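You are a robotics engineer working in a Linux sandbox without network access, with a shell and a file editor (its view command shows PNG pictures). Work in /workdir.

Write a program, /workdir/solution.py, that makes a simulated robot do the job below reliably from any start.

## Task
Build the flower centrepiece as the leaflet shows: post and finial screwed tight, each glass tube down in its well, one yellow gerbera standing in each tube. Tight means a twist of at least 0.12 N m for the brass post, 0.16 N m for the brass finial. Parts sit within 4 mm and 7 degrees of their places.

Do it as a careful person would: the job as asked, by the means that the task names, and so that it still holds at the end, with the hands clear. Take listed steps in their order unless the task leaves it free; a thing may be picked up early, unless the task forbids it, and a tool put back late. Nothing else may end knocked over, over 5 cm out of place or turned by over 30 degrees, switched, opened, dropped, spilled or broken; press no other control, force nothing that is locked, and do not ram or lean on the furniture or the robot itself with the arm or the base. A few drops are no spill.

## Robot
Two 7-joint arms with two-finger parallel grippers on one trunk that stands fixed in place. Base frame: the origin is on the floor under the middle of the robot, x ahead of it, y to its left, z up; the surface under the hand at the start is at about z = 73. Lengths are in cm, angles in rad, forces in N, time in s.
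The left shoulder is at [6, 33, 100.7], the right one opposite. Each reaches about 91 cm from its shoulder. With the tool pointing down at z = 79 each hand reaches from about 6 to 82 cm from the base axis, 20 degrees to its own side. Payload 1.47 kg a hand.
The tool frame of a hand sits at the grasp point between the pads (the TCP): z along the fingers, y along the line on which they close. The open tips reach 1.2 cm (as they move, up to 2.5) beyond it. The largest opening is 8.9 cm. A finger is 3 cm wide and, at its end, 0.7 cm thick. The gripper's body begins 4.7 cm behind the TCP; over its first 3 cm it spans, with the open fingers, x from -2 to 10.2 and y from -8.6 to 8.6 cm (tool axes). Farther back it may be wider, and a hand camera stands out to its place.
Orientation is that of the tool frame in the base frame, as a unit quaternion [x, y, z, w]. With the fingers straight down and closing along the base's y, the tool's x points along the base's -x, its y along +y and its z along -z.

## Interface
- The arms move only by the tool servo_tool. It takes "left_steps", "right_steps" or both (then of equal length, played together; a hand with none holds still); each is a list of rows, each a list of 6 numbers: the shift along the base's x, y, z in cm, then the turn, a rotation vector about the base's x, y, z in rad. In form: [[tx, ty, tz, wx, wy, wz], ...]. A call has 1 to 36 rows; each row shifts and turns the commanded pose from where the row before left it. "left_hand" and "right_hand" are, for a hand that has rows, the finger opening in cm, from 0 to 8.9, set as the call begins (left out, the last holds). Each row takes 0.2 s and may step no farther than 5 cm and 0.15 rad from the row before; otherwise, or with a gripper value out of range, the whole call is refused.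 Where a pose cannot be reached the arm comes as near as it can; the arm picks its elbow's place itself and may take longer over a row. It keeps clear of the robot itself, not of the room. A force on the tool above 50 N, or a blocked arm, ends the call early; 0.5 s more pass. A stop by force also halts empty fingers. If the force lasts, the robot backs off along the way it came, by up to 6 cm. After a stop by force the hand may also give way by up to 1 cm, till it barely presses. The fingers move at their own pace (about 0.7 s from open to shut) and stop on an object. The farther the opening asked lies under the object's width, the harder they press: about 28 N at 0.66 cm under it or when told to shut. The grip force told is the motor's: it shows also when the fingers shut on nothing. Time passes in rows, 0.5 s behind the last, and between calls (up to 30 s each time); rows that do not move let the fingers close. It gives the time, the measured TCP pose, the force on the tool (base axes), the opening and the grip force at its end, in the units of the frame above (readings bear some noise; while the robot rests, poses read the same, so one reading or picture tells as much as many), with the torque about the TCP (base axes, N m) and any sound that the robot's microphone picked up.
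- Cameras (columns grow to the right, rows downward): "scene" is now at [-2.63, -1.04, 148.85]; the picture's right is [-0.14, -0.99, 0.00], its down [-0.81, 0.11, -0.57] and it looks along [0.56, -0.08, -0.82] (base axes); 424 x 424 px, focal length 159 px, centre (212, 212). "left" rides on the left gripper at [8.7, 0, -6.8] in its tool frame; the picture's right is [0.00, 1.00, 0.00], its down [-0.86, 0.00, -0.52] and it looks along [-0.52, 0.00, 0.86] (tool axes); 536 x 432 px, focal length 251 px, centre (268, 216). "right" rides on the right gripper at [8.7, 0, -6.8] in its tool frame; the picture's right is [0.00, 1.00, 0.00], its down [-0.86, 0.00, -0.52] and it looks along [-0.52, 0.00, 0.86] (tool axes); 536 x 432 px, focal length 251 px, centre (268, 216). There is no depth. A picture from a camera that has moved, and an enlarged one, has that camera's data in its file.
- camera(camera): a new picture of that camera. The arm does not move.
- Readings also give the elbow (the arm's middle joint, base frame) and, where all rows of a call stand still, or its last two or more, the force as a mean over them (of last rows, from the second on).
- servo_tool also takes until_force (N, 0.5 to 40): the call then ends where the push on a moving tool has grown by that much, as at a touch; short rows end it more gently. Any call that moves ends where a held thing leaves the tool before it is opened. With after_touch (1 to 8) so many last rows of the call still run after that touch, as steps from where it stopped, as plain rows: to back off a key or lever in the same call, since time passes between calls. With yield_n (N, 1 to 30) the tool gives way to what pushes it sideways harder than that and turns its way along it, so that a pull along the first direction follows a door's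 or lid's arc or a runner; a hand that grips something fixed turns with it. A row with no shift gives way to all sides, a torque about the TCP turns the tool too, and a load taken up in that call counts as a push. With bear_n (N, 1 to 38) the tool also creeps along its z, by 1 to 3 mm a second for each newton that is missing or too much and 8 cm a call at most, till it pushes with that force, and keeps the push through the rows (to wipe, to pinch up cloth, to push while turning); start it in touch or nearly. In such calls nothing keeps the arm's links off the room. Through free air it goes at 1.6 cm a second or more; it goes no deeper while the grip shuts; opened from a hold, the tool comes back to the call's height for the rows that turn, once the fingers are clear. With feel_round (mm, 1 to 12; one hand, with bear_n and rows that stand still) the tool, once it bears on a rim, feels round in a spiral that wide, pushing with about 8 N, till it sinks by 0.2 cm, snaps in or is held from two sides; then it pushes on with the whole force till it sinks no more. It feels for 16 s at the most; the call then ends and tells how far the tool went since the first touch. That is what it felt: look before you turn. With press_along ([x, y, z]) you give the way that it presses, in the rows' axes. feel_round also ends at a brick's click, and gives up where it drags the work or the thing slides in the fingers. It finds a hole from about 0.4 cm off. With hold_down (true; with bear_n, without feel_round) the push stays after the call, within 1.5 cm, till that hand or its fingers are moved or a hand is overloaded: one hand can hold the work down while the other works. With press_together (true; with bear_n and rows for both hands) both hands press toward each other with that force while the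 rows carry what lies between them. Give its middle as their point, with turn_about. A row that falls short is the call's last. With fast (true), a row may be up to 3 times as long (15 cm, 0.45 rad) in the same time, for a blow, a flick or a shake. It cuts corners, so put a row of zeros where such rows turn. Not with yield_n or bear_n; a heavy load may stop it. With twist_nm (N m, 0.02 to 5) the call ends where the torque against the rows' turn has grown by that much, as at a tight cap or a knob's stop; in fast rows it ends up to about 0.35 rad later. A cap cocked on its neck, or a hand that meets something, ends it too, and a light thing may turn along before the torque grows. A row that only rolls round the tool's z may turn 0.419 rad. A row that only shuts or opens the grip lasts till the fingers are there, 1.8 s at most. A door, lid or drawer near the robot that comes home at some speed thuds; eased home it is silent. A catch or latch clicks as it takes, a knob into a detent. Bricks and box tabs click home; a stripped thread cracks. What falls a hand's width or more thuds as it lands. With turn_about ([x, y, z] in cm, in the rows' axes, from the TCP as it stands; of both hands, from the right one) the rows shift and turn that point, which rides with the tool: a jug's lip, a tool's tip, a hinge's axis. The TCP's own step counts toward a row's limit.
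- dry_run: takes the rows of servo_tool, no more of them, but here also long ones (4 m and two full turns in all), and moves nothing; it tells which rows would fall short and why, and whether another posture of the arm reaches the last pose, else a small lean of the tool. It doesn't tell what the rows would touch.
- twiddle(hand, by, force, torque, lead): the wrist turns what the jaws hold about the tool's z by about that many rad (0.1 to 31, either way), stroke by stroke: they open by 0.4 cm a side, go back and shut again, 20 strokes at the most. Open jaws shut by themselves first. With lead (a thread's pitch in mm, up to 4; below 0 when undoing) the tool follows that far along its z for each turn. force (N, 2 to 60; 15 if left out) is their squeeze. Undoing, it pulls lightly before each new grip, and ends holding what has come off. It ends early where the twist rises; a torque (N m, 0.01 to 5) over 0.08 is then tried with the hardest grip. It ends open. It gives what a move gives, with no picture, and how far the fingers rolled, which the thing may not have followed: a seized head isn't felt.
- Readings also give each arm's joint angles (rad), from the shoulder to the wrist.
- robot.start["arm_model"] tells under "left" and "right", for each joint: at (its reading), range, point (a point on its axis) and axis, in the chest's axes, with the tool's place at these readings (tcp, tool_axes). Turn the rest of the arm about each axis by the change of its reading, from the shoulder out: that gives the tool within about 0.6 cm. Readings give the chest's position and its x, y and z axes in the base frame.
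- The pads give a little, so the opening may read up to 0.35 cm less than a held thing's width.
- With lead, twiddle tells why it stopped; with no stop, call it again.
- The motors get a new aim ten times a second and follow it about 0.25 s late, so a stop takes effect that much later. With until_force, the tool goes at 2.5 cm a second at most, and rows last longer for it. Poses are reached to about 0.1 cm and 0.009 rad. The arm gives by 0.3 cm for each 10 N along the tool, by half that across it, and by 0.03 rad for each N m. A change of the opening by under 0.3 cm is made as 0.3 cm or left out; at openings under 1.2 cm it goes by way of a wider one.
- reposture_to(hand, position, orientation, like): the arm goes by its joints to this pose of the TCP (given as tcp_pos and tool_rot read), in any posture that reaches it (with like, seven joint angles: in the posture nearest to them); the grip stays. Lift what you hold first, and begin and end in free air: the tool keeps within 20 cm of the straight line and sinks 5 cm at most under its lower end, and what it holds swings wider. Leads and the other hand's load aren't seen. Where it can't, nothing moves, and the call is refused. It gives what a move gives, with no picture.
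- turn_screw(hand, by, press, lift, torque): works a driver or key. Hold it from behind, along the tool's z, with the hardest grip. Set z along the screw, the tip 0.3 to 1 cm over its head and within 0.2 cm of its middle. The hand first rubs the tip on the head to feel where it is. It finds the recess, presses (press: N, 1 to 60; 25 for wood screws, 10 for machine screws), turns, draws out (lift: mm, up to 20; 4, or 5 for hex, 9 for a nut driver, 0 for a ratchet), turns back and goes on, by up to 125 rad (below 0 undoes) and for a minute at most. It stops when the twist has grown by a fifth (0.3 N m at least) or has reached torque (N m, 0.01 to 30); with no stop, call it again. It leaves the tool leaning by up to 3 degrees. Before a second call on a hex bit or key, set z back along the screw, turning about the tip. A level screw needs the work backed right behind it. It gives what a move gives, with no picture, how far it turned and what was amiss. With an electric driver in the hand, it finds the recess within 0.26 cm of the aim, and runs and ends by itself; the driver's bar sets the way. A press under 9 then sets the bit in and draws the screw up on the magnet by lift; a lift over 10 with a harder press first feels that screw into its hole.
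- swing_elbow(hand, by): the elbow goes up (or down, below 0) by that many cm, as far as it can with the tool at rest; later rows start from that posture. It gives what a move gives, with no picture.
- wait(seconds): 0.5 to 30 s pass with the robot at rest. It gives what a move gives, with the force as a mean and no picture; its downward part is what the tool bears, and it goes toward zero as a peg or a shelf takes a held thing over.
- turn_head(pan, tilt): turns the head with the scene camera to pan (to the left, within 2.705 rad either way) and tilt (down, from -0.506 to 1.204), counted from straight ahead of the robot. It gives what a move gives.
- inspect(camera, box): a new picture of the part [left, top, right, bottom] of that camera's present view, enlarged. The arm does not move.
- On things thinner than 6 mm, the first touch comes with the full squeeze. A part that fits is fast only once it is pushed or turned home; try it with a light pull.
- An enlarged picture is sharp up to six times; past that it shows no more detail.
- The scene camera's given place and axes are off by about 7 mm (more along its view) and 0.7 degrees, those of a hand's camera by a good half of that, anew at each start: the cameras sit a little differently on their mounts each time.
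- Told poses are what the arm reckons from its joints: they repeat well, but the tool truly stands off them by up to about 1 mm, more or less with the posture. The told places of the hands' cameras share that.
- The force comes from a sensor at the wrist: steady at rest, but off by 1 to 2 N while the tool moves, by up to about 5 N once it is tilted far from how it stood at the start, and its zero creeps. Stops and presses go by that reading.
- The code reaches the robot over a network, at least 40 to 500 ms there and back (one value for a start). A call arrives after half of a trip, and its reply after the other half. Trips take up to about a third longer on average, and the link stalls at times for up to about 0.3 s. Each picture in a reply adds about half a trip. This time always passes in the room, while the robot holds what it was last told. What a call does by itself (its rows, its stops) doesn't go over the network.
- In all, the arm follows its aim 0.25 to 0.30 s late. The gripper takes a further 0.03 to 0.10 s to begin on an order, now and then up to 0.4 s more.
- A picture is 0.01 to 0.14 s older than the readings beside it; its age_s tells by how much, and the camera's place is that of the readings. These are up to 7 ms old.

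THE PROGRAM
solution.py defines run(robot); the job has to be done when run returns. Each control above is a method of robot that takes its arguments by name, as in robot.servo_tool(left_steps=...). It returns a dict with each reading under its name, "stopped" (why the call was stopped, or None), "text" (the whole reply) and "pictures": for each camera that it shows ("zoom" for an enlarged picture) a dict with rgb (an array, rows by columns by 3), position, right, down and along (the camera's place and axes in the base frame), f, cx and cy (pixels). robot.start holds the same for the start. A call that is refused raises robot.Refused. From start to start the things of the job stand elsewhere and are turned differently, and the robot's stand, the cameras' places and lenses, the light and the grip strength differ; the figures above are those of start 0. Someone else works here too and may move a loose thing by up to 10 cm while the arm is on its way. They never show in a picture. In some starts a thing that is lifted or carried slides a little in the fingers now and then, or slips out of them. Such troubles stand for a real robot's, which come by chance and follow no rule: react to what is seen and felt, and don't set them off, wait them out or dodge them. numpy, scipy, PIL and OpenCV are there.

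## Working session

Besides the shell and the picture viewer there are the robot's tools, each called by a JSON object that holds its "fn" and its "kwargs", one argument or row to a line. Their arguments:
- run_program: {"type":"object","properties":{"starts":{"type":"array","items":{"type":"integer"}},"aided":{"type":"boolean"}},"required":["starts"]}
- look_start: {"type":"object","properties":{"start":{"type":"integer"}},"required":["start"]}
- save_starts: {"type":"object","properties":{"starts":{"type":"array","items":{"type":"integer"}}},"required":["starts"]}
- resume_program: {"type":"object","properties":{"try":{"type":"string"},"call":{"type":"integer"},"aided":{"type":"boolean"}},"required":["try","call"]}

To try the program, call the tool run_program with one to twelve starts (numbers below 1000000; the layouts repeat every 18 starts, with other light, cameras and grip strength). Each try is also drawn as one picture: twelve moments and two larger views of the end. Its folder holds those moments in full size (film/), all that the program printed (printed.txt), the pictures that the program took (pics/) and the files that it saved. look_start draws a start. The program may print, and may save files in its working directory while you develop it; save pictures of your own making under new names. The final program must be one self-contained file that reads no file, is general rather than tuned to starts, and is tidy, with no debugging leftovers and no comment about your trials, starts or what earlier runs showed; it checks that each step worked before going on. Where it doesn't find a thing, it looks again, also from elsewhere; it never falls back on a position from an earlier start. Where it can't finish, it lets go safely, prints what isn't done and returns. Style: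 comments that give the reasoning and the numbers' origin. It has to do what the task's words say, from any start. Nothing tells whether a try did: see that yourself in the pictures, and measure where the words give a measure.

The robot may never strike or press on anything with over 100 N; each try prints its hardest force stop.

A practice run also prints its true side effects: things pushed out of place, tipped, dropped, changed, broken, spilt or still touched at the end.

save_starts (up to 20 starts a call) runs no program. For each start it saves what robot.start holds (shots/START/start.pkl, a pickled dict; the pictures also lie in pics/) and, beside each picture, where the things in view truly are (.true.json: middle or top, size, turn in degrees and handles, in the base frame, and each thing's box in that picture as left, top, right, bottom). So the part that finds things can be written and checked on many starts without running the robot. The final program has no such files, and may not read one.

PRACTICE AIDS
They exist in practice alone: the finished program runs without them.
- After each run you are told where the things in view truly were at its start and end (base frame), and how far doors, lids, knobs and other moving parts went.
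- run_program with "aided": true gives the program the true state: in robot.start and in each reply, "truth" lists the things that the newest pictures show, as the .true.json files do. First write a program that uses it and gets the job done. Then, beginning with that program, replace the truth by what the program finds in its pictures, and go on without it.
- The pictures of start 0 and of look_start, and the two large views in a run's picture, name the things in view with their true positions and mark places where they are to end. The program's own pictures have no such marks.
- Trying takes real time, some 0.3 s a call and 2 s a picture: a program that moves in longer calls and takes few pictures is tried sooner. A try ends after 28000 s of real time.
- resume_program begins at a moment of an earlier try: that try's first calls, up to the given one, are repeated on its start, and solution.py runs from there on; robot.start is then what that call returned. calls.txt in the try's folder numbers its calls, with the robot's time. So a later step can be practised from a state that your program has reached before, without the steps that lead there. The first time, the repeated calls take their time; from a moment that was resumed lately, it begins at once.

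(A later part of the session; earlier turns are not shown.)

```bash
cd /workdir; cat src/p0_head.py src/p1_arm.py
```

```text
"""Build the flower centrepiece: post, holder, finial, five tubes, five flowers.

Lengths are in cm and angles in degrees unless a name says otherwise.  A pose
of a hand is [x, y, z, yaw, lean, roll]: yaw is the heading of the side that
carries the camera, lean tips the fingers from straight down toward that side,
and roll tips them to its left.  Without roll the closing line is level.
"""
import collections
import contextlib
import itertools

import cv2
import numpy as np
from scipy import ndimage
from scipy.optimize import least_squares
from scipy.spatial import KDTree
from scipy.spatial.transform import Rotation

# The parts' sizes, measured in enlarged pictures and by touch.
TABLE = 73.0
FOOT_R, FOOT_TOP, FOOT_STUD_TOP = 8.5, TABLE + 1.8, TABLE + 3.1
WELL_CIRCLE, WELL_R, WELL_BOTTOM = 6.0, 1.37, TABLE + 1.0
POST_R, POST_BODY, POST_LENGTH, STUD_R = 1.1, 5.5, 8.1, 0.3
POST_TOP, STUD_TOP = FOOT_TOP + POST_BODY, FOOT_TOP + POST_LENGTH
HUB_R, HUB_HEIGHT, RING_OUT, RING_HEIGHT = 1.5, 1.6, 1.8, 0.85
HUB_TOP = POST_TOP + HUB_HEIGHT
FINIAL_OUTLINE = ((1.0, 0.0), (1.0, 1.1), (1.48, 1.4), (1.48, 2.3), (1.0, 2.8))  # radius, height
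FINIAL_R, FINIAL_BAND, FINIAL_HEIGHT = 1.5, 1.85, 2.8  # the band is its widest part
POST_SLIDE, FINIAL_SLIDE = 0.9, 0.4  # how far a part slides onto its stud before the thread begins
TUBE_R, TUBE_BORE_R, TUBE_LENGTH, TUBE_FLOOR = 1.3, 1.0, 10.0, 0.35
TUBE_TOP = WELL_BOTTOM + TUBE_LENGTH
STEM_R, STEM_LENGTH, HEAD_R, HEAD_AT, FLOWER_LENGTH = 0.3, 14.6, 3.0, 15.6, 16.4
HEART_R, HEART_AT = 0.65, 16.3
FLOWER_LEAN = 4.2  # with its end in the tube's middle and its stem on the rim

# The robot, from its description.
OPEN = 8.9
CAMERA_AT = np.array([8.66, 0.0, -6.775])
CAMERA_AXES = np.array([[0.0, 1.0, 0.0], [-0.856, 0.0, -0.517], [-0.517, 0.0, 0.856]])
CAMERA_TILT = 31.1  # at this lean the hand's camera looks straight down
ROW_TURN = 7.0  # a row may turn by 0.15 rad = 8.6 degrees
MAX_ROWS = 36
STILL = [0.0] * 6  # a row that does not move
LINK_R = 5.5  # half the thickness of the forearm and wrist

UP = np.array([0.0, 0.0, 1.0])


class Setback(Exception):
    """A step did not work out; looking again and trying anew may mend it."""


class NoWay(Setback):
    """A hand cannot get to where it should."""


def heading(angle):
    angle = np.radians(angle)
    return np.stack([np.cos(angle), np.sin(angle), np.zeros_like(angle)], -1)


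def bearing(vector):
    return float(np.degrees(np.arctan2(vector[1], vector[0])))


def wrap(angle, period=360.0):
    return (angle + period / 2) % period - period / 2


def unit(vector):
    return vector / np.linalg.norm(vector, axis=-1, keepdims=True)


def at_height(point, z):
    return np.array([point[0], point[1], z])


def apart(a, b):
    """Distance in the plan view."""
    return float(np.hypot(a[0] - b[0], a[1] - b[1]))


def pose_at(point, yaw, lean=0.0, roll=0.0):
    return np.array([*point, yaw, lean, roll], float)


def shifted(pose, shift):
    return pose + np.r_[shift, 0.0, 0.0, 0.0]


def turned_by(pose, yaw):
    return pose + [0.0, 0.0, 0.0, yaw, 0.0, 0.0]


def tool_axes(yaw, lean, roll=0.0):
    """The tool's x, y and z axes as columns."""
    angles = np.radians([yaw, lean, roll])
    (cy, cl, cr), (sy, sl, sr) = np.cos(angles), np.sin(angles)
    return (np.array([[cy, -sy * cr, sy * sr], [sy, cy * cr, -cy * sr], [0.0, sr, cr]])
            @ np.array([[cl, 0.0, sl], [0.0, -1.0, 0.0], [sl, 0.0, -cl]]))


def pose_of(point, axes):
    x, y, z = axes.T
    return pose_at(point, wrap(bearing(y) + 90), *np.degrees([np.arctan2(x[2], -z[2]), -np.arcsin(y[2])]))


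def tilting(axis):
    """The matrix of the least turn that takes the vertical into this axis."""
    return Rotation.from_rotvec(np.cross(UP, axis) / np.sinc(np.arccos(min(axis[2], 1.0)) / np.pi)).as_matrix()


def tipped(pose, pivot, axis):
    """The pose turned about a point by as much as the axis is from upright."""
    turn = tilting(axis)
    return pose_of(pivot + turn @ (pose[:3] - pivot), turn @ tool_axes(*pose[3:]))


def fingers(pose):
    """The direction in which the fingers point."""
    return tool_axes(*pose[3:])[:, 2]


def alike(pose, other, within=2.0):
    return np.linalg.norm(pose[:3] - other[:3]) < within and np.abs(wrap(pose[3:] - other[3:])).max() < 4 * within


def between(start, end, step, turn=ROW_TURN):
    """Poses from just after start to end, at most step and turn apart."""
    change = end - start
    count = max(np.linalg.norm(change[:3]) / step, np.linalg.norm(change[3:]) / turn, 1.0)
    return list(np.linspace(start, end, int(np.ceil(count)) + 1)[1:])


def tip_length(gap):
    """How far the finger tips reach past the TCP; they swing back as they open."""
    return float(np.interp(gap, [0.0, 3.0, 4.5, 7.0, OPEN], [2.5, 2.47, 2.35, 1.85, 1.2]))


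def hand_boxes(gap):
    """The hand as boxes [x0, x1, y0, y1, z0, z1] in the tool frame.

    The sizes come from pictures that one hand took of the other.  The first
    two boxes are the pads.
    """
    tip, half = tip_length(gap), gap / 2
    wide = float(np.interp(gap, [0.0, 4.5, OPEN], [5.4, 7.2, 8.6]))
    boxes = []
    for x, y0, y1, z0, z1 in ((1.6, half, half + 0.7, tip - 3.8, tip),
                              (1.2, half, half + 1.3, tip - 4.3, tip - 0.8),
                              (1.7, half, half + 2.4, tip - 6.0, tip - 3.8),
                              (1.9, half, (half + 2.4 + wide) / 2, -8.0, tip - 4.8),
                              (2.0, half, wide, -9.0, tip - 5.9)):
        boxes += [[-x, x, y0, y1, z0, z1], [-x, x, -y1, -y0, z0, z1]]
    boxes += [[-2.4, 2.4, -5.3, 5.3, -9.0, -4.7],  # body
              [-3.8, 3.8, -5.3, 5.3, -20.0, -9.0],  # body and flange
              [-5.8, -3.0, -1.8, 1.8, -12.3, -8.0],  # plug
              [7.6, 10.7, -1.4, 1.4, -10.0, -6.5],  # camera
              [3.0, 9.0, -1.0, 1.0, -13.3, -8.5]]  # its stalk
    return np.array(boxes)


def hand_corners(pose, gap):
    corners = hand_boxes(gap)[:, list(itertools.product((0, 1), (2, 3), (4, 5)))].reshape(-1, 3)
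    return pose[:3] + corners @ tool_axes(*pose[3:]).T

class Chain:
    """An arm's kinematics, to foresee what the servo makes of a path."""

    def __init__(self, start, side):
        model = start["arm_model"][side]
        chest, origin = np.array(start["chest axes"]).T, np.array(start["chest position"])
        self.zero, self.limits = np.array(model["at"]), np.array(model["range"])
        self.limits[3, 0] = 0.63  # the elbow is straight at 0.4 rad; this gives up the last centimetre of reach
        self.points = np.array(model["point"]) @ chest.T + origin
        self.axes = unit(np.array(model["axis"]) @ chest.T)
        self.tcp = chest @ model["tcp"] + origin
        self.tool = chest @ np.array(model["tool_axes"]).T
        self.cross = np.cross(np.eye(3)[None], self.axes[:, None])

    def forward(self, joints):
        """TCP, tool axes, and a point on and the direction of each joint's axis."""
        turn = (joints - self.zero)[:, None, None]
        steps = np.eye(3) + np.sin(turn) * self.cross + (1 - np.cos(turn)) * (self.cross @ self.cross)
        rot, shift, points, axes = np.eye(3), np.zeros(3), [], []
        for step, point, axis in zip(steps, self.points, self.axes):
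            points.append(rot @ point + shift)
            axes.append(rot @ axis)
            rot = rot @ step
            shift = points[-1] - rot @ point
        return rot @ self.tcp + shift, rot @ self.tool, np.array(points), np.array(axes)

    def links(self, joints):
        """Points along the middle of the elbow, the forearm and the wrist."""
        _, tool, points, axes = self.forward(joints)
        wrist, flange = points[4], points[6]
        forearm = axes[4] * np.sign(axes[4] @ (wrist - points[3]))
        return np.r_[points[2:4], wrist - np.arange(0.0, 36.0, 5.0)[:, None] * forearm,
                     flange - np.array([[4.0], [9.0]]) * tool[:, 2]]

    def room(self, joints):
        return np.minimum(joints - self.limits[:, 0], self.limits[:, 1] - joints)

    def follow(self, joints, poses):
        """The joints at each of these closely spaced poses, or None if one is out of reach."""
        track = list(self.reach(joints, poses))
        return track if len(track) == len(poses) else None

    def reach(self, joints, poses):
        """The joints at these poses, for as long as they are within reach.

        The servo takes the least joint motion, which damped least squares
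        imitates.  Paths near a joint's limit or a stretched arm are turned
        down, since there the servo swings the elbow or falls short.
        """
        least = np.minimum(self.room(joints) - 0.02, 0.12)  # a joint that begins near its limit may stay so
        for pose in poses:
            want, before = tool_axes(*pose[3:]), joints
            for _ in range(4):
                tcp, tool, points, axes = self.forward(joints)
                spin = want @ tool.T
                error = np.r_[(pose[:3] - tcp) / 100, (spin - spin.T)[[2, 0, 1], [1, 2, 0]] / 2]
                if np.abs(error).max() < 2e-3:
                    break
                jacobian = np.r_[np.cross(axes, tcp - points).T / 100, axes.T]
                joints = joints + jacobian.T @ np.linalg.solve(jacobian @ jacobian.T + 1e-4 * np.eye(6), error)
            else:
                return
            if (self.room(joints) < least).any() or np.abs(joints - before).max() > 0.6:
                return
            yield joints


class Arm:
    """One arm with its gripper and camera."""

    def __init__(self, robot, side):
        self.robot, self.side = robot, side
        self.chain = Chain(robot.start, side)
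        self.shoulder = self.chain.points[0]
        self.home = pose_at((40.0, np.copysign(39.6, self.shoulder[1]), TABLE + 35.0), 0.0)  # over its end of the table
        self.load = None
        self.update(robot.start)
        self.rebase()
        self.goal, self.shunned = self.pose, []
        self.mount = np.zeros(6)  # the camera's true shift and turn on its mount
        self.white = np.ones(3, np.float32)  # its colour cast
        # The told camera place carries a small offset of its own against the told TCP.
        picture = robot.start["pictures"][side]
        self.offset = picture["position"] - (self.tcp + self.axes @ CAMERA_AT)
        self.picture_size = np.array(picture["rgb"].shape[1::-1])
        self.focal = picture["f"]

    def update(self, reply):
        self.tcp = np.array(reply[self.side + "_tcp_pos"])
        self.axes = Rotation.from_quat(reply[self.side + "_tool_rot"]).as_matrix()
        self.joints = np.array(reply[self.side + "_joint angles"])
        self.force = np.array(reply[self.side + "_force"])
        self.torque = np.array(reply[self.side + "_torque"])
        self.gap = reply[self.side + "_finger_gap"]
        return reply

    def measured(self):
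        return pose_of(self.tcp, self.axes)

    def rebase(self):
        """Take the measured pose as the commanded one, as the robot does after a stop."""
        self.pose, self.aim_axes = self.measured(), self.axes

    def unwrapped(self, pose):
        """The same pose, with its yaw written within half a turn of the present one."""
        return np.r_[pose[:3], self.pose[3] + wrap(pose[3] - self.pose[3]), pose[4:]]

    def nearest(self, goals):
        """The pose of that (cost, pose, label) goal to which the hand has the least to turn."""
        if not goals:
            raise Setback(f"the {self.side} hand has no room at its goal")
        return min((self.unwrapped(pose) for _, pose, _ in goals), key=lambda pose: abs(pose[3] - self.pose[3]))

    def places_above(self, pose):
        """Goals at the height of the hand's home: right above a pose, or part of the way home and less leant."""
        above = shifted(pose, max(self.home[2] - pose[2], 0.0) * UP)
        change = self.home - above
        change[3] = wrap(change[3])
        return [(5.0 * share + 1.0 - lean, (above + share * change) * [1, 1, 1, 1, lean, lean], None)
                for share in (0.0, 0.15, 0.3, 0.6, 1.0) for lean in (1.0, 0.4)]

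    def surface(self):
        """Points on the hand, the forearm and the column under the shoulder, for the other arm to keep clear of."""
        ball = np.r_[np.eye(3), -np.eye(3), unit(np.array(list(itertools.product((-1.0, 1.0), repeat=3))))]
        links = self.chain.links(self.joints)[:, None] + (LINK_R + 1.5) * ball
        hand = hand_corners(self.pose, self.gap)[:, None] + 1.5 * ball[:6]
        column = self.shoulder + np.arange(-24.0, 9.0, 4.0)[:, None, None] * UP + 12.0 * heading(np.arange(0, 360, 20))
        return np.concatenate([points.reshape(-1, 3) for points in (links, hand, column)])

    def holds(self):
        return self.gap > max(2 * self.load.thing.radius - 0.5, self.load.thing.radius)

    def check_load(self):
        if not self.holds():
            raise Setback(f"the {self.load.thing.name} slipped out of the fingers")

    def rows_through(self, poses):
        """The servo's rows that lead from the commanded pose through these."""
        stops = [(self.pose, self.aim_axes)] + [(pose, tool_axes(*pose[3:])) for pose in poses]
        return [[*(end - start)[:3].tolist(), *Rotation.from_matrix(after @ before.T).as_rotvec().tolist()]
                for (start, before), (end, after) in zip(stops, stops[1:])]

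    def servo(self, rows, opening=None, **options):
        options[self.side + "_steps"] = rows
        if opening is not None:
            options[self.side + "_hand"] = float(opening)
        return self.update(self.robot.servo_tool(**options))

    def move(self, goal, step=4.0, opening=None, **options):
        """Go straight to a pose.  Returns why the move was stopped, or None."""
        path = between(self.pose, goal, step)
        for first in range(0, len(path), MAX_ROWS):
            poses = path[first:first + MAX_ROWS]
            stopped = self.servo(self.rows_through(poses), opening, **options)["stopped"]
            if stopped:
                self.rebase()
                return stopped
            self.pose, self.aim_axes = poses[-1], tool_axes(*poses[-1][3:])
        return None

    def go(self, goal, **options):
        """A move that is meant to meet nothing."""
        stopped = self.move(goal, **options)
        if self.load:
            self.check_load()
        if stopped or np.linalg.norm(self.pose[:3] - self.tcp) > 1.5:
            self.give_up(stopped or "it fell short")

    def give_up(self, reason):
        """Note that the hand's goal could not be reached, so that the next attempt prefers another."""
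        self.rebase()
        self.shunned.append(self.goal)
        raise Setback(f"the {self.side} hand did not get to its goal ({reason})")

    def reposture(self, pose, joints):
        """Go by the joints to a pose, in the posture nearest to these."""
        orientation = Rotation.from_matrix(tool_axes(*pose[3:])).as_quat()
        self.update(self.robot.reposture_to(hand=self.side, position=pose[:3].tolist(), like=joints,
                                            orientation=orientation.tolist()))
        self.rebase()

    def rise(self, by):
        self.go(shifted(self.pose, by * UP), step=2.0)

    def rest(self, seconds=0.5):
        self.update(self.robot.wait(seconds=seconds))

    def settle(self):
        """Trim away what is left between the aim and the measured pose."""
        for _ in range(3):
            shift = self.pose[:3] - self.tcp
            turn = Rotation.from_matrix(self.aim_axes @ self.axes.T).as_rotvec()
            if np.linalg.norm(shift) > 1.5 or np.linalg.norm(turn) > 0.1:
                self.give_up("it fell short")
            if np.linalg.norm(shift[:2]) < 0.05 and np.linalg.norm(turn) < 0.006:
                return
            self.servo([[*shift.tolist(), *turn.tolist()], STILL, STILL])

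    def grip(self, opening):
        self.servo([STILL], opening)
        return self.gap

    def photo(self, target=None, radius=None):
        """A picture from the hand's camera: all of its view, or enlarged around a point."""
        self.rest()
        if target is None:
            return View(self.robot.camera(camera=self.side)["pictures"][self.side], self)
        x, y, depth = CAMERA_AXES @ (self.axes.T @ (target - self.tcp) - CAMERA_AT) - self.mount[:3]
        size = self.picture_size
        half = size / 2 * np.clip(2 * self.focal * radius / max(depth, 1.0) / size[1], 1 / 6, 1.0)
        middle = np.clip(size / 2 + self.focal * np.array([x, y]) / max(depth, 1.0), half, size - half)
        box = [int(value) for value in np.r_[middle - half, middle + half]]
        return View(self.robot.inspect(camera=self.side, box=box)["pictures"]["zoom"], self)


def viewpoint(target, distance, yaw, lean=CAMERA_TILT):
    """The pose at which the hand's camera has the target in the middle of its picture."""
    return pose_at(target - tool_axes(yaw, lean) @ (CAMERA_AT + distance * CAMERA_AXES[2]), yaw, lean)
```

```bash
cd /workdir; cat src/p2_view.py src/p3_fit.py src/p4_things.py
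```

```text
QUIET = 12.0  # added to all colours, this keeps the grain of dark parts small in their ratios


class View:
    """A picture with the place of the camera that took it."""

    def __init__(self, picture, arm):
        self.arm, self.gap = arm, arm.gap
        self.rgb = picture["rgb"]
        self.told_place = picture["position"] - arm.offset
        self.told_axes = unit(np.array([picture["right"], picture["down"], picture["along"]]))
        self.focal = picture["f"]
        self.centre = np.array([picture["cx"], picture["cy"]]) - 0.5

    def camera(self, mount=None):
        """The camera's true place and axes (as rows)."""
        mount = self.arm.mount if mount is None else mount
        return (self.told_place + mount[:3] @ self.told_axes,
                Rotation.from_rotvec(mount[3:]).as_matrix() @ self.told_axes)

    def project(self, points, mount=None):
        place, axes = self.camera(mount)
        local = (points - place) @ axes.T
        return local[..., :2] / np.maximum(local[..., 2:], 0.5) * self.focal + self.centre

    def scale(self, point):
        """Pixels per cm at this point."""
        place, axes = self.camera()
        return self.focal / max((point - place) @ axes[2], 0.5)

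    def smooth(self, blur=0.8):
        """The picture with the foot's marble as neutral, and NaN on the hand's own fingers."""
        image = cv2.GaussianBlur(self.rgb.astype(np.float32), (0, 0), blur) / self.arm.white
        hidden = np.zeros(image.shape[:2], np.uint8)
        to_base = CAMERA_AXES.T @ self.told_axes
        for box in hand_boxes(self.gap)[:-4]:
            corners = np.array(list(itertools.product(*(box.reshape(3, 2) + [-0.25, 0.25]))))
            pixels = self.project((corners - CAMERA_AT) @ to_base + self.told_place)
            cv2.fillConvexPoly(hidden, cv2.convexHull(pixels.round().astype(np.int32)), 1)
        image[hidden > 0] = np.nan
        return image + QUIET

    def tones(self):
        """Redness, yellowness and brightness, as logarithms: shade then changes only the last."""
        red, green, blue = np.moveaxis(np.log(self.smooth()), -1, 0)
        return np.dstack([red - green, green - blue, (red + green + blue) / 3])

    def read(self, image, points):
        """The image's values where it shows these points; NaN outside it."""
        return resample(image, self.project(np.asarray(points).reshape(1, -1, 3)))[0].reshape(
            np.shape(points)[:-1] + image.shape[2:])

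    def lay(self, image, plan, z):
        """The image as it falls on a plan at height z; NaN outside it."""
        place, axes = self.camera()
        lens = np.array([[self.focal, 0, self.centre[0]], [0, self.focal, self.centre[1]], [0, 0, 1]])
        grid = np.array([[0, plan.cell, 0], [plan.cell, 0, 0], plan.point((0, 0), z) - place]).T
        return cv2.warpPerspective(image, lens @ axes @ grid, plan.x.shape[::-1], borderValue=(np.nan,) * 4,
                                   flags=cv2.INTER_LINEAR | cv2.WARP_INVERSE_MAP)

    def steepness(self, x, y, z):
        """The cosine of the angle between the vertical and the ray to a point."""
        place = self.camera()[0]
        return (place[2] - z) / np.sqrt((place[0] - x) ** 2 + (place[1] - y) ** 2 + (place[2] - z) ** 2)

    def shows(self, point):
        """Whether a point is in the picture and not behind the fingers."""
        return bool(np.isfinite(self.read(self.smooth(), point)).all())


def resample(image, pixels):
    return cv2.remap(image, pixels.astype(np.float32), None, cv2.INTER_LINEAR, borderValue=(np.nan,) * 4)


# Redness and yellowness with the marble as neutral: brass (0.2, 1.0), petals (0.3, 1.5),
# wood (0.2, 0.3) to (0.35, 0.55), stems (-0.25, 0.4).
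def is_gold(tones):
    return (tones[..., 1] - tones[..., 0] > 0.45) & (tones[..., 0] > -0.03)


def is_green(tones):
    return (tones[..., 0] < -0.12) & (tones[..., 1] > 0.14)


class Plan:
    """A grid over a level rectangle, on which pictures are laid to compare them."""

    def __init__(self, low, high, cell):
        self.cell = cell
        self.x, self.y = np.meshgrid(np.arange(low[0], high[0], cell), np.arange(low[1], high[1], cell), indexing="ij")

    def index(self, points):
        """The cells under these points, as an index into a map."""
        cells = np.round((np.asarray(points)[..., :2] - [self.x[0, 0], self.y[0, 0]]) / self.cell).astype(int)
        return tuple(np.moveaxis(np.clip(cells, 0, np.array(self.x.shape) - 1), -1, 0))

    def offsets(self, radius):
        """The x and y of a square kernel's cells."""
        span = np.arange(-int(radius / self.cell) - 1, int(radius / self.cell) + 2) * self.cell
        return np.meshgrid(span, span, indexing="ij")

    def moved(self, field, shift):
        """A map that holds at each cell the field's value at that cell plus the shift."""
        matrix = np.float32([[1, 0, -shift[1] / self.cell], [0, 1, -shift[0] / self.cell]])
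        return cv2.warpAffine(field, matrix, field.shape[::-1])

    def peaks(self, score, least, spacing):
        """The cells of the score's peaks, best first."""
        score, cells = np.nan_to_num(score), []
        while score.max() > least and len(cells) < 12:
            cell = np.unravel_index(score.argmax(), score.shape)
            cells.append(cell)
            score = np.where(np.hypot(self.x - self.x[cell], self.y - self.y[cell]) < spacing, 0, score)
        return cells

    def point(self, cell, z):
        return np.array([self.x[cell], self.y[cell], z])


def directions(field, faint):
    """Level a field of edges or lines, and tell where it is seen.

    Each is a complex number of twice its normal's angle, so that it reads alike
    from either side.  Its size is brought near 1 once it is well above faint:
    a clear edge then counts no less than a glaring one.
    """
    seen = np.isfinite(field)
    field = np.where(seen, field, 0)
    return field / (np.abs(field) + faint), seen.astype(np.float32)


def edges(plan, view, z, faint):
    """The edges in the plane at height z; faint is a contrast per cm."""
    flat = view.lay(np.log(view.smooth()), plan, z)
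    flat -= cv2.GaussianBlur(flat, (0, 0), 0.35 / plan.cell)  # takes out the soft slopes of shadows
    along_x, along_y = np.gradient(flat, plan.cell, axis=(0, 1))
    return directions(((along_x + 1j * along_y) ** 2).mean(-1), faint ** 2)


def dark_lines(plan, view, z):
    """The thin dark lines in the plane at height z, from the brightness's curvature."""
    flat = cv2.GaussianBlur(view.lay(np.log(view.smooth(0.6)).mean(-1), plan, z), (0, 0), 0.08 / plan.cell)
    along_x, along_y = np.gradient(flat, plan.cell)
    (xx, xy), yy = np.gradient(along_x, plan.cell), np.gradient(along_y, plan.cell, axis=1)
    return directions((xx - yy + 2j * xy) * (xx + yy > 0), 1.5)


def correlate(image, kernel):
    return cv2.filter2D(image.astype(np.float32), -1, kernel.astype(np.float32), borderType=cv2.BORDER_CONSTANT)


def ring_votes(plan, field, seen, radius, width):
    """Per cell: how well edges run round it at this radius, and how much of that ring is seen."""
    x, y = plan.offsets(radius + 2 * width)
    ring = np.exp(-0.5 * ((np.hypot(x, y) - radius) / width) ** 2)
    ring /= ring.sum()
    angle = 2 * np.arctan2(y, x)
    return correlate(field.real, ring * np.cos(angle)) + correlate(field.imag, ring * np.sin(angle)), correlate(seen, ring)


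def five_fold(plan, score):
    """The best mean of a score over five places on the wells' circle, and the angle that gives it."""
    angles = np.arange(0.0, 72.0, 2.0)
    best, angle = np.full(score.shape, -1.0), np.zeros(score.shape)
    for turn in angles:
        mean = sum(plan.moved(score, shift) for shift in five_places(np.zeros(3), turn)) / 5
        angle[mean > best] = turn
        best = np.maximum(best, mean)
    return best, angle


def five_places(centre, angle):
    return centre + WELL_CIRCLE * heading(angle + 72.0 * np.arange(5))


# What sets a thing off from its surroundings, as weights on red, green and blue.
DARKER = np.array([-1.0, -1.0, -1.0]) / 3
WARMER = np.array([1.0, 0.3, -1.0])
YELLOWER = np.array([0.5, 0.5, -1.0])
GREENER = np.array([-0.5, 1.0, -0.5])


def circle(centre, radius, axis=UP, count=60):
    across = unit(np.cross(axis, UP if abs(axis[2]) < 0.9 else heading(0.0)))
    angle = np.linspace(0, 2 * np.pi, count, endpoint=False)[:, None]
    return centre + radius * (np.cos(angle) * across + np.sin(angle) * np.cross(axis, across))


def turned(base, axis, outline):
    """Points on a turned body, from its outline of (radius, height) pairs."""
    return np.concatenate([circle(base + height * axis, radius, axis, 36) for radius, height in outline])


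class Trace:
    """Where one picture shows the edge of one convex body, near its expected outline."""

    COUNT = 48

    def __init__(self, view, smooth, body, cue, reach):
        corners = view.project(body)
        hull = cv2.convexHull(corners.astype(np.float32), returnPoints=False)[:, 0]
        sides = corners[np.roll(hull, -1)] - corners[hull]
        lengths = np.linalg.norm(sides, axis=1)
        ends = np.cumsum(lengths)
        along = (np.arange(self.COUNT) + 0.5) / self.COUNT * ends[-1]
        side = np.searchsorted(ends, along)
        self.view, self.first, self.second = view, hull[side], np.roll(hull, -1)[side]
        self.blend = (1 - (ends[side] - along) / lengths[side])[:, None]
        self.normal = unit(sides[side])[:, ::-1] * [1, -1]
        self.scale = view.scale(body.mean(0))
        expected = self.outline(body)
        self.normal *= np.sign(((expected - expected.mean(0)) * self.normal).sum())

        # Read the colours along each normal, in half pixels from inside to outside.
        count = int(2 * max(reach * self.scale, 2.0))
        steps = np.arange(-count - 2, count + 3) / 2
        pixels = expected[:, None] + steps[None, :, None] * self.normal[:, None]
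        colours = resample(smooth, pixels)
        self.visible = np.isfinite(colours).all((1, 2))
        colours = np.nan_to_num(colours, nan=1.0)
        drop = (colours[:, :-4] - colours[:, 4:]) / colours.mean(1, keepdims=True)
        strength = np.sqrt((drop ** 2).mean(-1)) if cue is None else drop @ cue
        steps = steps[2:-2]
        best = (strength * (1 - 0.4 * (steps / steps[-1]) ** 2)).argmax(1)
        self.found = self.visible & (best > 0) & (best < len(steps) - 1) & (strength.max(1) > 0.025)
        best = np.clip(best, 1, len(steps) - 2)
        before, peak, after = (strength[np.arange(self.COUNT), best + k] for k in (-1, 0, 1))
        between_steps = np.clip((after - before) / np.maximum(4 * peak - 2 * before - 2 * after, 1e-6), -1, 1)
        self.edge = expected + (steps[best] + between_steps / 2)[:, None] * self.normal

    def outline(self, body, mount=None):
        return self.view.project(body[self.first] * (1 - self.blend) + body[self.second] * self.blend, mount)

    def misses(self, body, mount=None):
        """How far the body's outline lies outside each edge that was found, in pixels."""
        return ((self.outline(body, mount) - self.edge) * self.normal).sum(1)[self.found]


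def fit(views, shape, guess, spread, reaches, calibrate=False):
    """Lay a shape's outlines on the edges in the pictures.

    shape turns the parameters into a list of (convex body, cue).  spread is how
    far each may stray from its guess, and reaches are the shrinking distances
    in which edges are sought.  To calibrate, the last six parameters are the
    camera's mount.  Returns the parameters and, per picture and body, the
    share of the outline that has its edge where it should.
    """
    values = guess = np.array(guess, float)
    spread = np.array(spread, float)
    smooths = [view.smooth() for view in views]

    def trace(reach):
        if calibrate:
            views[0].arm.mount = values[-6:].copy()
        return [[Trace(view, smooth, body, cue, reach) for body, cue in shape(values)]
                for view, smooth in zip(views, smooths)]

    def misses(trial, traces, tolerance):
        bodies, mount = shape(trial), trial[-6:] if calibrate else None
        parts = [one.misses(body, mount) / max(tolerance * one.scale, 0.6)
                 for row in traces for one, (body, _) in zip(row, bodies)]
        # Stray edges weigh in by their logarithm only; the pull toward the guess stays a square.
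        edges = np.concatenate(parts)
        return np.r_[np.sign(edges) * np.sqrt(np.log1p(edges ** 2)), (trial - guess) / spread]

    for reach in reaches:
        values = least_squares(misses, values, x_scale=spread, args=(trace(reach), reach / 5), max_nfev=12).x
    shares = [[(np.abs(one.misses(body)) < max(0.08 * one.scale, 1.0)).sum() / max(one.visible.sum(), one.COUNT / 2)
               for one, (body, _) in zip(row, shape(values))] for row in trace(0.3)]
    return values, np.array(shares)


class Turned:
    """A part that is round about an axis, which runs from its base to its top."""

    slope = 0.0  # of its axis, when it lies on the table
    stereo = [1.0, 1.0, 0.5, 0.2, 0.1]  # its freedom when pictures from several places are to tell height and tilt too

    def __init__(self, base, axis=UP):
        self.base, self.axis = np.array(base, float), unit(np.array(axis, float))

    @classmethod
    def resting(cls, spot, axis):
        """The part with its middle over a spot and its lowest point at that spot's height."""
        thing = cls(spot - axis * cls.length / 2, axis)
        return cls(thing.base + (spot[2] - thing.lowest()) * UP, axis)

    @classmethod
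    def lying(cls, spot, way):
        """The part on its side over a spot, with its top end toward a heading."""
        return cls.resting(spot, unit(heading(way) + cls.slope * UP))

    def at(self, height):
        return self.base + height * self.axis

    def lowest(self):
        return min(body[:, 2].min() for body in self.bodies())

    def end_for_end(self):
        return type(self)(self.at(self.length), -self.axis)

    @property
    def middle(self):
        return self.at(self.length / 2)

    @property
    def upright(self):
        return self.axis[2] > 0.97

    @property
    def on_its_head(self):
        return self.axis[2] < -0.9

    @property
    def propped(self):
        """Whether it rests on something else than the bare table, so that its height and tilt are not known."""
        return self.lowest() > TABLE + 0.3 or 0.04 < abs(self.axis[2]) < 0.998

    def sight(self):
        """The middle and the radius of what a close look should show."""
        return self.middle, self.length / 2 + 1.5

    def bodies(self):
        return [turned(self.base, self.axis, outline) for outline in self.outlines]

    def shape(self):
        return [(body, YELLOWER) for body in self.bodies()]

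    def surface(self):
        """Points all over the part, for keeping clear of it."""
        rings = []
        for outline in self.outlines:
            radii, heights = np.array(outline).T
            for height in np.linspace(heights[0], heights[-1], int(np.ptp(heights) / 0.8) + 2):
                radius = np.interp(height, heights, radii)
                rings.append(circle(self.at(height), radius, self.axis, int(radius * 8) + 2))
        return np.concatenate(rings)

    def freedom(self):
        """How far a fit may shift the part in x, y and z, swing it and tilt it (rad).

        One picture tells little of the distance, so the height and the tilt are held.
        """
        return [1.0, 1.0, 0.005, 0.001 if self.upright else 0.3, 0.001]

    def varied(self, change):
        side = unit(np.cross(UP if abs(self.axis[2]) < 0.9 else heading(0.0), self.axis))
        axis = unit(self.axis + change[3] * side + change[4] * np.cross(self.axis, side))
        return type(self)(self.middle + change[:3] - axis * self.length / 2, axis)


class Post(Turned):
    name, length, radius = "post", POST_LENGTH, POST_R
    outlines = (((POST_R, 0.0), (POST_R, POST_BODY)), ((STUD_R, POST_BODY), (STUD_R, POST_LENGTH)))


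class Finial(Turned):
    name, length, radius = "finial", FINIAL_HEIGHT, FINIAL_R
    outlines = (FINIAL_OUTLINE,)

    def freedom(self):
        """A fallen finial may lean on something."""
        return super().freedom() if self.upright else [1.0, 1.0, 0.05, 0.3, 0.1]


class Tube(Turned):
    name, length, radius = "tube", TUBE_LENGTH, TUBE_R
    outlines = (((TUBE_R, 0.0), (TUBE_R, TUBE_LENGTH)),)

    def shape(self):
        """From above a standing tube is a dark ring; a lying one shows faint sides."""
        if not self.upright:
            return [(self.bodies()[0], None)]
        return [(circle(self.at(TUBE_LENGTH), TUBE_R), DARKER), (circle(self.at(TUBE_LENGTH), TUBE_BORE_R), -DARKER)]

    def sight(self):
        return (self.at(TUBE_LENGTH), 3.0) if self.upright else super().sight()

    def freedom(self):
        """The sharp rim does tell its height: the tube may stand on the table, in the stand or in a well."""
        return [1.0, 1.0, 0.4, 0.001, 0.001] if self.upright else super().freedom()


class Flower(Turned):
    name, length, radius = "flower", FLOWER_LENGTH, STEM_R
    upright, propped = False, True  # it can neither stand by itself nor lie flat
    slope = (HEAD_R - STEM_R) / HEAD_AT
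    outlines = (((STEM_R, 0.0), (STEM_R, STEM_LENGTH)),
                ((STEM_R, STEM_LENGTH), (1.2, HEAD_AT - 0.1), (HEAD_R, HEAD_AT), (HEAD_R, FLOWER_LENGTH)))

    @property
    def lean(self):
        return np.degrees(np.arccos(self.axis[2]))

    def stem(self):
        return np.linspace(self.base, self.at(STEM_LENGTH), 50)

    def lies_under(self, other):
        gaps, nearest = KDTree(other.stem()[:, :2]).query(self.stem()[:, :2])
        closest = gaps.argmin()
        return gaps[closest] < 2 * STEM_R and other.stem()[nearest[closest], 2] > self.stem()[closest, 2]

    def shape(self, length=STEM_LENGTH):
        """The stem, and its end once more: that short edge alone tells the place along it."""
        return [(turned(self.base, self.axis, ((STEM_R, 0.0), (STEM_R, end))), GREENER) for end in (length, 1.0)]


class Holder:
    """The holder; its first ring lies at the given angle, before the tilt to its axis."""

    name, radius, upright = "holder", HUB_R, True
    stereo = [1.0, 1.0, 0.5, 8.0, 0.1, 0.1]

    def __init__(self, base, angle, axis=UP):
        self.base = self.middle = np.array(base, float)
        self.angle, self.axis = float(angle), unit(axis)
        self.propped = self.base[2] > TABLE + 0.3

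    def at(self, height):
        return self.base + height * self.axis

    def rings(self, height):
        return self.at(height) + five_places(np.zeros(3), self.angle) @ tilting(self.axis).T

    def lowest(self):
        return self.rings(0.0)[:, 2].min()

    def sight(self):
        return self.base, WELL_CIRCLE + RING_OUT + 1.0

    def shape(self):
        return [(turned(ring, self.axis, ((RING_OUT, 0.0), (RING_OUT, RING_HEIGHT))), DARKER) for ring in self.rings(0.0)]

    def surface(self):
        rings = self.rings(RING_HEIGHT)
        return np.concatenate([circle(ring, RING_OUT, self.axis, 16) for ring in rings]
                              + [np.linspace(self.at(RING_HEIGHT), ring, 8) for ring in rings]
                              + [circle(self.at(HUB_HEIGHT), HUB_R, self.axis, 12)])

    def freedom(self):
        return [1.0, 1.0, 0.03, 8.0, 0.001, 0.001]

    def varied(self, change):
        return Holder(self.base + change[:3], self.angle + change[3], self.axis + [*change[4:], 0.0])


class Foot:
    """The foot, its first well at the given angle.  Once the holder is on, twist is how far it is turned from that."""

    name = "foot"

    def __init__(self, base, angle, twist=None):
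        self.base, self.angle, self.twist = np.array(base, float), float(angle), twist

    def wells(self, z):
        return five_places(at_height(self.base, z), self.angle)

    def lowest(self):
        return TABLE

    def seated(self, kind):
        """The post or the finial as it stands on its stud before it is screwed down."""
        return kind(at_height(self.base, FOOT_STUD_TOP - POST_SLIDE if kind is Post else STUD_TOP - FINIAL_SLIDE))

    def holder(self):
        return Holder(at_height(self.base, POST_TOP), self.angle + self.twist)

    def tube(self, index):
        """A tube as it stands in a well, led by its ring."""
        well = self.wells(WELL_BOTTOM)[index]
        return Tube(well, self.holder().rings(RING_HEIGHT / 2)[index] - well)

    def flower(self, index):
        """A flower as it stands in a tube, leaning outward and so away from the others."""
        tube, outward = self.tube(index), heading(self.angle + 72.0 * index)
        return Flower(tube.at(TUBE_FLOOR), tube.axis + np.radians(FLOWER_LEAN) * outward)

    def shape(self):
        """The top's rim, the five wells under their chamfers, and the rings over them."""
        return ([(circle(at_height(self.base, FOOT_TOP), FOOT_R, count=120), WARMER)]
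                + [(circle(well, WELL_R), None) for well in self.wells(FOOT_TOP - 0.15)]
                + ([] if self.twist is None else self.holder().shape()))

    def freedom(self):
        return [1.0, 1.0, 0.03, 8.0, 4.0]

    def varied(self, change):
        return Foot(self.base + change[:3], self.angle + change[3], None if self.twist is None else self.twist + change[4])

    def surface(self):
        top = at_height(self.base, FOOT_TOP)
        return np.concatenate([circle(top, radius, count=int(radius * 8)) for radius in np.arange(1.5, FOOT_R + 0.1)]
                              + [[at_height(top, FOOT_STUD_TOP)]])


def refine(thing, views, reaches=(0.6, 0.3, 0.15), stereo=False):
    """The thing as these pictures show it, and the share of each of its outlines that they bear out."""
    spread = thing.stereo if stereo else thing.freedom()
    change, shares = fit(views, lambda trial: thing.varied(trial).shape(), np.zeros(len(spread)), spread, reaches)
    return thing.varied(change), shares.mean(0)


def best_views(views, point, count=4):
    """Those of the pictures that show a point most nearly from above."""
    ranked = sorted(views, key=lambda view: -view.steepness(*point))
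    return list(itertools.islice((view for view in ranked if view.shows(point)), count))
```

```bash
cd /workdir; cat src/p5_find.py
```

```text
SEARCH_LOW, SEARCH_HIGH = (20.0, -75.0), (92.0, 50.0)  # the top that the hands can reach


def round_edges(plan, views, z, radius):
    """Per cell: how well the pictures show an edge running round it at this height and radius."""
    votes, seen = sum(np.array(ring_votes(plan, *edges(plan, view, z, 0.3), radius, 0.15)) for view in views)
    return votes / (seen + 0.5)


def find_foot(views, ring_z=FOOT_TOP, ring_r=WELL_R):
    """The foot: a big round edge with five small ones inside, its wells or the holder's rings."""
    plan = Plan(SEARCH_LOW, SEARCH_HIGH, 0.2)
    five, angle = five_fold(plan, round_edges(plan, views, ring_z, ring_r))
    # The foot scores 0.3 to 0.6 here, and nothing else above 0.2.
    for cell in plan.peaks(np.minimum(round_edges(plan, views, FOOT_TOP, FOOT_R), 2 * five), 0.2, FOOT_R):
        return Foot(plan.point(cell, TABLE), angle[cell])
    return None


def find_holder(views, foot):
    """The holder as five dark rings: flat on the table, or else each at a height of its own."""
    plan = Plan(SEARCH_LOW, SEARCH_HIGH, 0.2)
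    for levels in (np.array([TABLE]), np.arange(TABLE, POST_TOP + 3.0, 0.6)):
        votes = np.array([round_edges(plan, views, z + RING_HEIGHT / 2, RING_OUT) for z in levels])
        # A tilt draws the rings closer together in the plan.
        five, angle = five_fold(plan, ndimage.maximum_filter(votes.max(0), 1 if len(levels) == 1 else 3))
        for cell in plan.peaks(five, 0.25, 2.0)[:5]:  # on the table it scores 0.5 to 0.6, and nothing else above 0.2
            holder = Holder(plan.point(cell, TABLE), angle[cell])
            rings = holder.rings(0.0) - holder.base
            near = ndimage.maximum_filter(votes, (1, 3, 3))[(slice(None), *plan.index(holder.rings(0.0)))]
            weights = near.max(0).clip(0.01)[:, None] ** 2
            slope_x, slope_y, z = np.linalg.lstsq(np.c_[rings[:, :2], np.ones(5)] * weights,
                                                  levels[near.argmax(0), None] * weights, rcond=None)[0][:, 0]
            holder = Holder(at_height(holder.base, z), holder.angle, np.array([-slope_x, -slope_y, 1.0]))
            holder, shares = refine(holder, best_views(views, holder.base), stereo=len(levels) > 1)
            note("holder", holder.base.round(2), holder.axis.round(2), five[cell].round(2), shares.round(2))
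            wells = apart(holder.base, foot.base) < 1.0 and holder.base[2] < FOOT_TOP + 0.5
            if np.median(shares) > 0.5 and not wells:
                return holder
    return None


def find_standing_tubes(views):
    """Likely tubes with their scores, best first: dark rings that line up at the height of a rim."""
    plan = Plan(SEARCH_LOW, SEARCH_HIGH, 0.1)
    score = np.zeros(plan.x.shape)
    for z in (TABLE + TUBE_LENGTH, TABLE + TUBE_LENGTH + 0.5):  # on the table, or in the wooden stand
        total = weight = 0
        for view in views:
            votes, seen = ring_votes(plan, *dark_lines(plan, view, z), (TUBE_R + TUBE_BORE_R) / 2, 0.1)
            # A rim is dark only from above.  The root lets no single picture carry the vote.
            steep = np.clip((view.steepness(plan.x, plan.y, z) - 0.72) / 0.2, 0, 1)
            total, weight = total + steep * np.sqrt(np.maximum(votes * seen, 0)), weight + steep * seen
        score = np.maximum(score, (total / (weight + 0.35)) ** 2)
    return [(Tube(plan.point(cell, TABLE)), score[cell]) for cell in plan.peaks(score, 0.2, 2 * TUBE_R - 0.2)]


def find_lying_tubes(views, table):
    """Likely lying tubes, best first: two faint parallel edges, between which the glass greys the table's blue."""
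    plan = Plan(SEARCH_LOW, SEARCH_HIGH, 0.15)
    field = redness = weight = 0
    for view in views:
        one, seen = edges(plan, view, TABLE + TUBE_R, 0.1)
        steep = np.clip(view.steepness(plan.x, plan.y, TABLE) - 0.7, 0, 1) * seen
        red = np.clip(view.lay(view.tones(), plan, TABLE + TUBE_R)[..., 0], -0.3, 0.1)
        field, redness, weight = field + one * steep, redness + np.nan_to_num(red) * steep, weight + steep
    field, redness = field / (weight + 0.1), redness / (weight + 1e-6)
    clear = redness < table[0] / 4
    x, y = plan.offsets(TUBE_LENGTH / 2 + 1.0)
    score, angle = np.zeros(plan.x.shape), np.zeros(plan.x.shape)
    for turn in np.arange(0.0, 180.0, 6.0):
        cos, sin = heading(turn)[:2]
        along, across = x * cos + y * sin, y * cos - x * sin

        def strip(image, side, width, ends=(-TUBE_LENGTH / 2, TUBE_LENGTH / 2)):
            kernel = (np.abs(across - side) < width / 2) & (along > min(ends)) & (along < max(ends))
            return correlate(image, kernel / kernel.sum())

        lengthwise = -(field * np.exp(-2j * np.radians(turn))).real
        votes = np.array([strip(lengthwise, side, 0.6, (0.0, end))
                          for side in (-1.15, 1.15) for end in (-TUBE_LENGTH / 2, TUBE_LENGTH / 2)])
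        votes = (votes.min(0) + votes.mean(0)) / 2 * (votes.min(0) > 0.03) * strip(clear, 0.0, 2.0) ** 3
        inside, beside = (np.minimum(strip(redness, -side, 0.8), strip(redness, side, 0.8)) for side in (0.5, 2.2))
        votes *= np.clip((inside - beside) / 0.02, 0.2, 1.0)
        angle[votes > score] = turn
        score = np.maximum(score, votes)
    return [(Tube(plan.point(cell, TABLE + TUBE_R) - TUBE_LENGTH / 2 * heading(angle[cell]), heading(angle[cell])),
             score[cell]) for cell in plan.peaks(score, 0.12, 4.0)]


def gloom(tube, view):
    """How much darker than the table a lying tube looks behind its top end, seen from beyond that end.

    Behind the open end the glass is clear, under 0.15; behind the closed end it is dark, over 0.35.
    """
    brightness, side = view.tones()[..., 2].copy(), np.cross(UP, tube.axis)
    middles = np.linspace(tube.at(TUBE_LENGTH - 3.5), tube.at(TUBE_LENGTH - 1.5), 10)[:, None]
    inside, beside = (view.read(brightness, middles + np.array(offsets)[:, None] * side)
                      for offsets in (np.linspace(-1.0, 1.0, 21), (-1.9, -1.7, 1.7, 1.9)))
    return np.nanmedian(beside) - np.nanpercentile(inside, 25)


class Volume:
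    """The space over the table, with the colours that the survey's pictures give each voxel.

    A voxel that all pictures show as gold or green lies in a thing of that
    colour; one through which some picture shows the table is empty.
    """

    def __init__(self, views, table):
        self.plan = Plan(SEARCH_LOW, SEARCH_HIGH, 0.3)
        self.levels = np.arange(TABLE + 0.2, TABLE + 13.0, 0.4)
        counts = np.zeros((len(self.levels), *self.plan.x.shape, 4), np.float32)
        for view in views:
            tones = view.tones()
            bare = (np.linalg.norm(tones[..., :2] - table[:2], axis=-1) < 0.085) & (tones[..., 2] > table[2] - 0.9)
            masks = np.dstack([is_gold(tones), is_green(tones), bare, np.isfinite(tones[..., 0])]).astype(np.float32)
            for count, z in zip(counts, self.levels):
                count += np.nan_to_num(view.lay(masks, self.plan, z))
        gold, green, self.bare, self.seen = np.moveaxis(counts, -1, 0)
        self.gold = (gold > 0.7 * self.seen) & (self.seen > 1.5)
        self.green = (green > 0.55 * self.seen) & (self.seen > 1.5)

    def points(self, mask):
        level, row, column = np.nonzero(mask)
        return np.c_[self.plan.x[row, column], self.plan.y[row, column], self.levels[level]]

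    def blobs(self, mask, least):
        """The points of each lump that has enough voxels."""
        labels, count = ndimage.label(ndimage.binary_dilation(mask), np.ones((3, 3, 3)))
        points = self.points(mask)
        lumps = (points[labels[mask] == label] for label in range(1, count + 1))
        return [lump for lump in lumps if len(lump) >= least]

    def ground(self, things):
        """Maps of the bare table and of the height of all that is not one of these things."""
        plan = self.plan
        bare = self.bare[0] > 0.9
        heights = np.cumprod(self.bare < 0.9, axis=0).sum(0) * 0.4
        heights[heights > 12.5] = 27.0  # taller than the volume: as tall as a leaflet

        # The table reaches as far as its colour does.  What hides its far part is a leaflet,
        # which leans back by 36 degrees.
        body = ndimage.binary_opening(bare, np.ones((5, 5)))
        labels, _ = ndimage.label(body)
        body = labels == np.bincount(labels[body]).argmax()
        across = body.sum(0) * plan.cell > 8.0
        near = np.percentile(np.where(body, plan.x, np.inf).min(0)[across], 20)
        on_table = (plan.x > near + 0.6) & ndimage.binary_erosion(across, iterations=3)[None]
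        far = np.where(body, plan.x, -np.inf).max(0)
        heights = np.where(plan.x > far, np.minimum((plan.x - far) * 1.4, 27.0), heights) * on_table
        for thing in things:
            footprint = np.ones(plan.x.shape, bool)
            points = thing.surface()
            footprint[plan.index(points[points[:, 2] < thing.lowest() + 2.2])] = False
            under = ndimage.distance_transform_edt(footprint) * plan.cell < 1.0
            heights[under] = np.minimum(heights[under], max(thing.lowest() - TABLE - 0.5, 0.0))
        return bare & on_table, ndimage.grey_opening(heights, (3, 3))


def principal(points):
    """The middle of a lump, its long direction, and its extent along that."""
    centre = points.mean(0)
    direction = np.linalg.svd(points - centre, full_matrices=False)[2][0]
    along = (points - centre) @ direction
    return centre + direction * (along.max() + along.min()) / 2, direction, float(np.ptp(along))


def along_line(points, origin, direction, width):
    """Which of the points lie near a line, and how far along it they are."""
    along = (points - origin) @ direction
    return np.linalg.norm(points - origin - along[:, None] * direction, axis=1) < width, along


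def fullest_stretch(points, origin, direction, width):
    """Which of the points lie near a line, on that stretch of a stem's length where the most do."""
    near, along = along_line(points, origin, direction, width)
    starts = np.sort(along[near])
    start = starts[np.argmax(np.searchsorted(starts, starts + STEM_LENGTH) - np.arange(len(starts)))] if near.any() else 0.0
    return near & (along > start - 0.2) & (along < start + STEM_LENGTH + 0.2)


def straight_runs(points, least):
    """The straight runs among the points, fullest first.  They may cross each other, and have gaps."""
    chance = np.random.default_rng(0)
    while len(points) >= least:
        ones, others = chance.choice(points, (2, 4000))
        span = np.linalg.norm(others - ones, axis=1)
        tried = np.nonzero((span > 3.0) & (span < STEM_LENGTH))[0][:400]
        near = max((fullest_stretch(points, ones[k], unit(others[k] - ones[k]), 0.6) for k in tried), key=np.sum, default=0)
        if np.sum(near) < least:
            return
        near |= fullest_stretch(points, *principal(points[near])[:2], 0.9)
        yield points[near]
        points = points[~near]


def find_flowers(views, volume, foot):
    """The loose flowers: straight green runs that point at a gold lump, the head."""
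    fits, gold = [], volume.points(volume.gold)
    for run in itertools.islice(straight_runs(volume.points(volume.green), 30), 20):
        centre, direction, length = principal(run)
        for axis in (direction, -direction):  # another flower's head may lie at the stem's other end
            near, along = along_line(gold, centre, axis, 2.0)
            petals = along[near & (along > length / 2 - 2.0) & (along < HEAD_AT + 2.0 - length / 2)]
            if length > 6.0 and len(petals) >= 15:
                guess = Flower(centre + (np.median(petals) - HEAD_AT) * axis, axis)
                fits.append(refine(guess, best_views(views, centre), (1.0, 0.6, 0.3, 0.15), stereo=True))
    flowers = []
    for flower, shares in sorted(fits, key=lambda fitted: -fitted[1].sum()):
        # Where few pictures show a stem, its green is drawn out along their rays, and a poor double fits beside it.
        double = any(np.median(KDTree(one.stem()[:, :2]).query(flower.stem()[:, :2])[0]) < (0.5 if shares[0] > 0.8 else 2.2)
                     for one in flowers)
        if shares[0] > 0.45 and not double:
            flowers.append(flower)
    return [flower for flower in flowers
            if flower.axis[2] < 0.97 or min(apart(flower.at(8.0), well) for well in foot.wells(0.0)) > TUBE_R]


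def has_flower(tube, views):
    """Whether a head shows over a tube: a dark heart amid petals, yellow or bleached by glare."""
    top = tube.at(TUBE_FLOOR + HEART_AT - 0.2)
    plan = Plan(top - 5.0, top + 5.0, 0.1)
    radii = np.hypot(*plan.offsets(2.3))
    ring, heart = (radii > 1.0) & (radii < 2.3), radii < 0.4
    scores = []
    for view in best_views(views, top, 3):
        redness, yellowness, brightness = np.moveaxis(view.lay(view.tones(), plan, top[2]), -1, 0)
        glare = view.lay(view.rgb[..., 0].astype(np.float32), plan, top[2]) > 235
        petals = correlate(((yellowness > 0.4) | glare) & (redness > -0.15), ring / ring.sum())
        contrast = correlate(np.nan_to_num(brightness, nan=4.0), ring / ring.sum() - heart / heart.sum())
        brown = correlate(redness + yellowness > 0.25, heart / heart.sum())  # unlike the black holder
        # A stem that leans as far as its tube allows has its head 1.9 cm off the middle.
        scores.append((petals * brown * np.clip(contrast / 0.3, 0, 1))[np.hypot(plan.x - top[0], plan.y - top[1]) < 2.3].max())
    note("head", np.round(scores, 2))
    return bool(scores) and np.median(scores) > 0.65  # a head scores over 0.9, an empty tube under 0.4


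def leaning_flower(tube, views):
    """The flower in a tube, from its heart and the free part of its stem; None if the pictures do not bear it out."""
    for view in views:  # laying each picture onto the rim takes out the error in its hand's place
        shift, shares = fit([view], lambda trial: Tube(tube.base + [*trial, 0.0], tube.axis).shape(),
                            [0.0, 0.0], [0.2, 0.2], (0.4, 0.2, 0.12))
        if shares.mean() > 0.4:
            view.told_place = view.told_place - [*shift, 0.0]

    def standing(values):
        """Its end is somewhere on the tube's floor, and its stem rests on the rim toward some heading."""
        base = tube.at(TUBE_FLOOR) + [*values[:2], 0.0]
        return Flower(base, tube.at(TUBE_LENGTH) + (TUBE_BORE_R - STEM_R) * heading(values[2]) - base)

    def shape(values):
        flower = standing(values)
        return [(circle(flower.at(HEART_AT), HEART_R, flower.axis), DARKER),
                (turned(flower.base, flower.axis, ((STEM_R, 9.0), (STEM_R, 13.0))), GREENER)]

    fits = [fit(views, shape, [*(-0.3 * heading(way)[:2]), way], [0.7, 0.7, 60.0], (0.8, 0.4, 0.2, 0.12))
            for way in np.arange(0.0, 360.0, 60.0)]
    values, shares = max(fits, key=lambda fitted: (fitted[1] @ [3.0, 1.0]).sum())
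    note("lean", round(standing(values).lean, 1), values.round(2), standing(values).middle.round(2), shares.round(2).ravel())
    return standing(values) if shares[:, 0].max() > 0.6 else None


def finial_attitudes(spot):
    """The ways a finial can rest: upright, on its head, on its band, or on the band's edge and one of its ends."""
    axes = [heading(way) * np.cos(rise) + UP * np.sin(rise)
            for rise in np.radians([0.0, 21.0, -44.0]) for way in np.arange(0.0, 360.0, 30.0)]
    return [Finial.resting(spot, axis) for axis in [UP, -UP] + axes]


def best_fit(guesses, views):
    """The one of these guesses that the pictures bear out best, refined, and its share of matched outline."""
    best = (guesses[0], 0.0)
    for guess in guesses:
        thing, shares = refine(guess, views)
        best = max(best, (thing, shares.mean()), key=lambda fitted: fitted[1])
        if best[1] > 0.9:
            break
    return best


def is_there(part, views):
    """Whether the pictures show a brass part at just this place."""
    found, shares = refine(part, best_views(views, part.base))
    return shares[0] > 0.35 and apart(found.base, part.base) < 0.4  # it matches by 0.65, a bare stud by under 0.2


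def find_brass(views, volume, flowers, foot):
    """The loose post and finial, each as the gold lump and attitude that fits it best."""
    best = {}
    for lump in volume.blobs(volume.gold, 60):
        centre, direction, length = principal(lump * [1, 1, 0])
        taken = [foot.base] + [flower.at(HEAD_AT) for flower in flowers]
        if length > 10.0 or lump[:, 2].min() > TABLE + 3.5 or any(apart(centre, point) < 1.2 for point in taken):
            continue
        floor = FOOT_TOP if apart(centre, foot.base) < FOOT_R else TABLE
        spot = at_height(lump.mean(0), floor)
        if length > 4.2:
            guesses = [Post(spot + POST_R * UP - way * POST_BODY / 2, way) for way in (direction, -direction)]
        else:
            guesses = [Post(spot)] + finial_attitudes(spot)[:14]
        thing, share = best_fit(guesses, best_views(views, spot))
        if share > best.get(thing.name, (0.45, None))[0]:
            best[thing.name] = (share, thing)
    return {name: thing for name, (_, thing) in best.items()}
```

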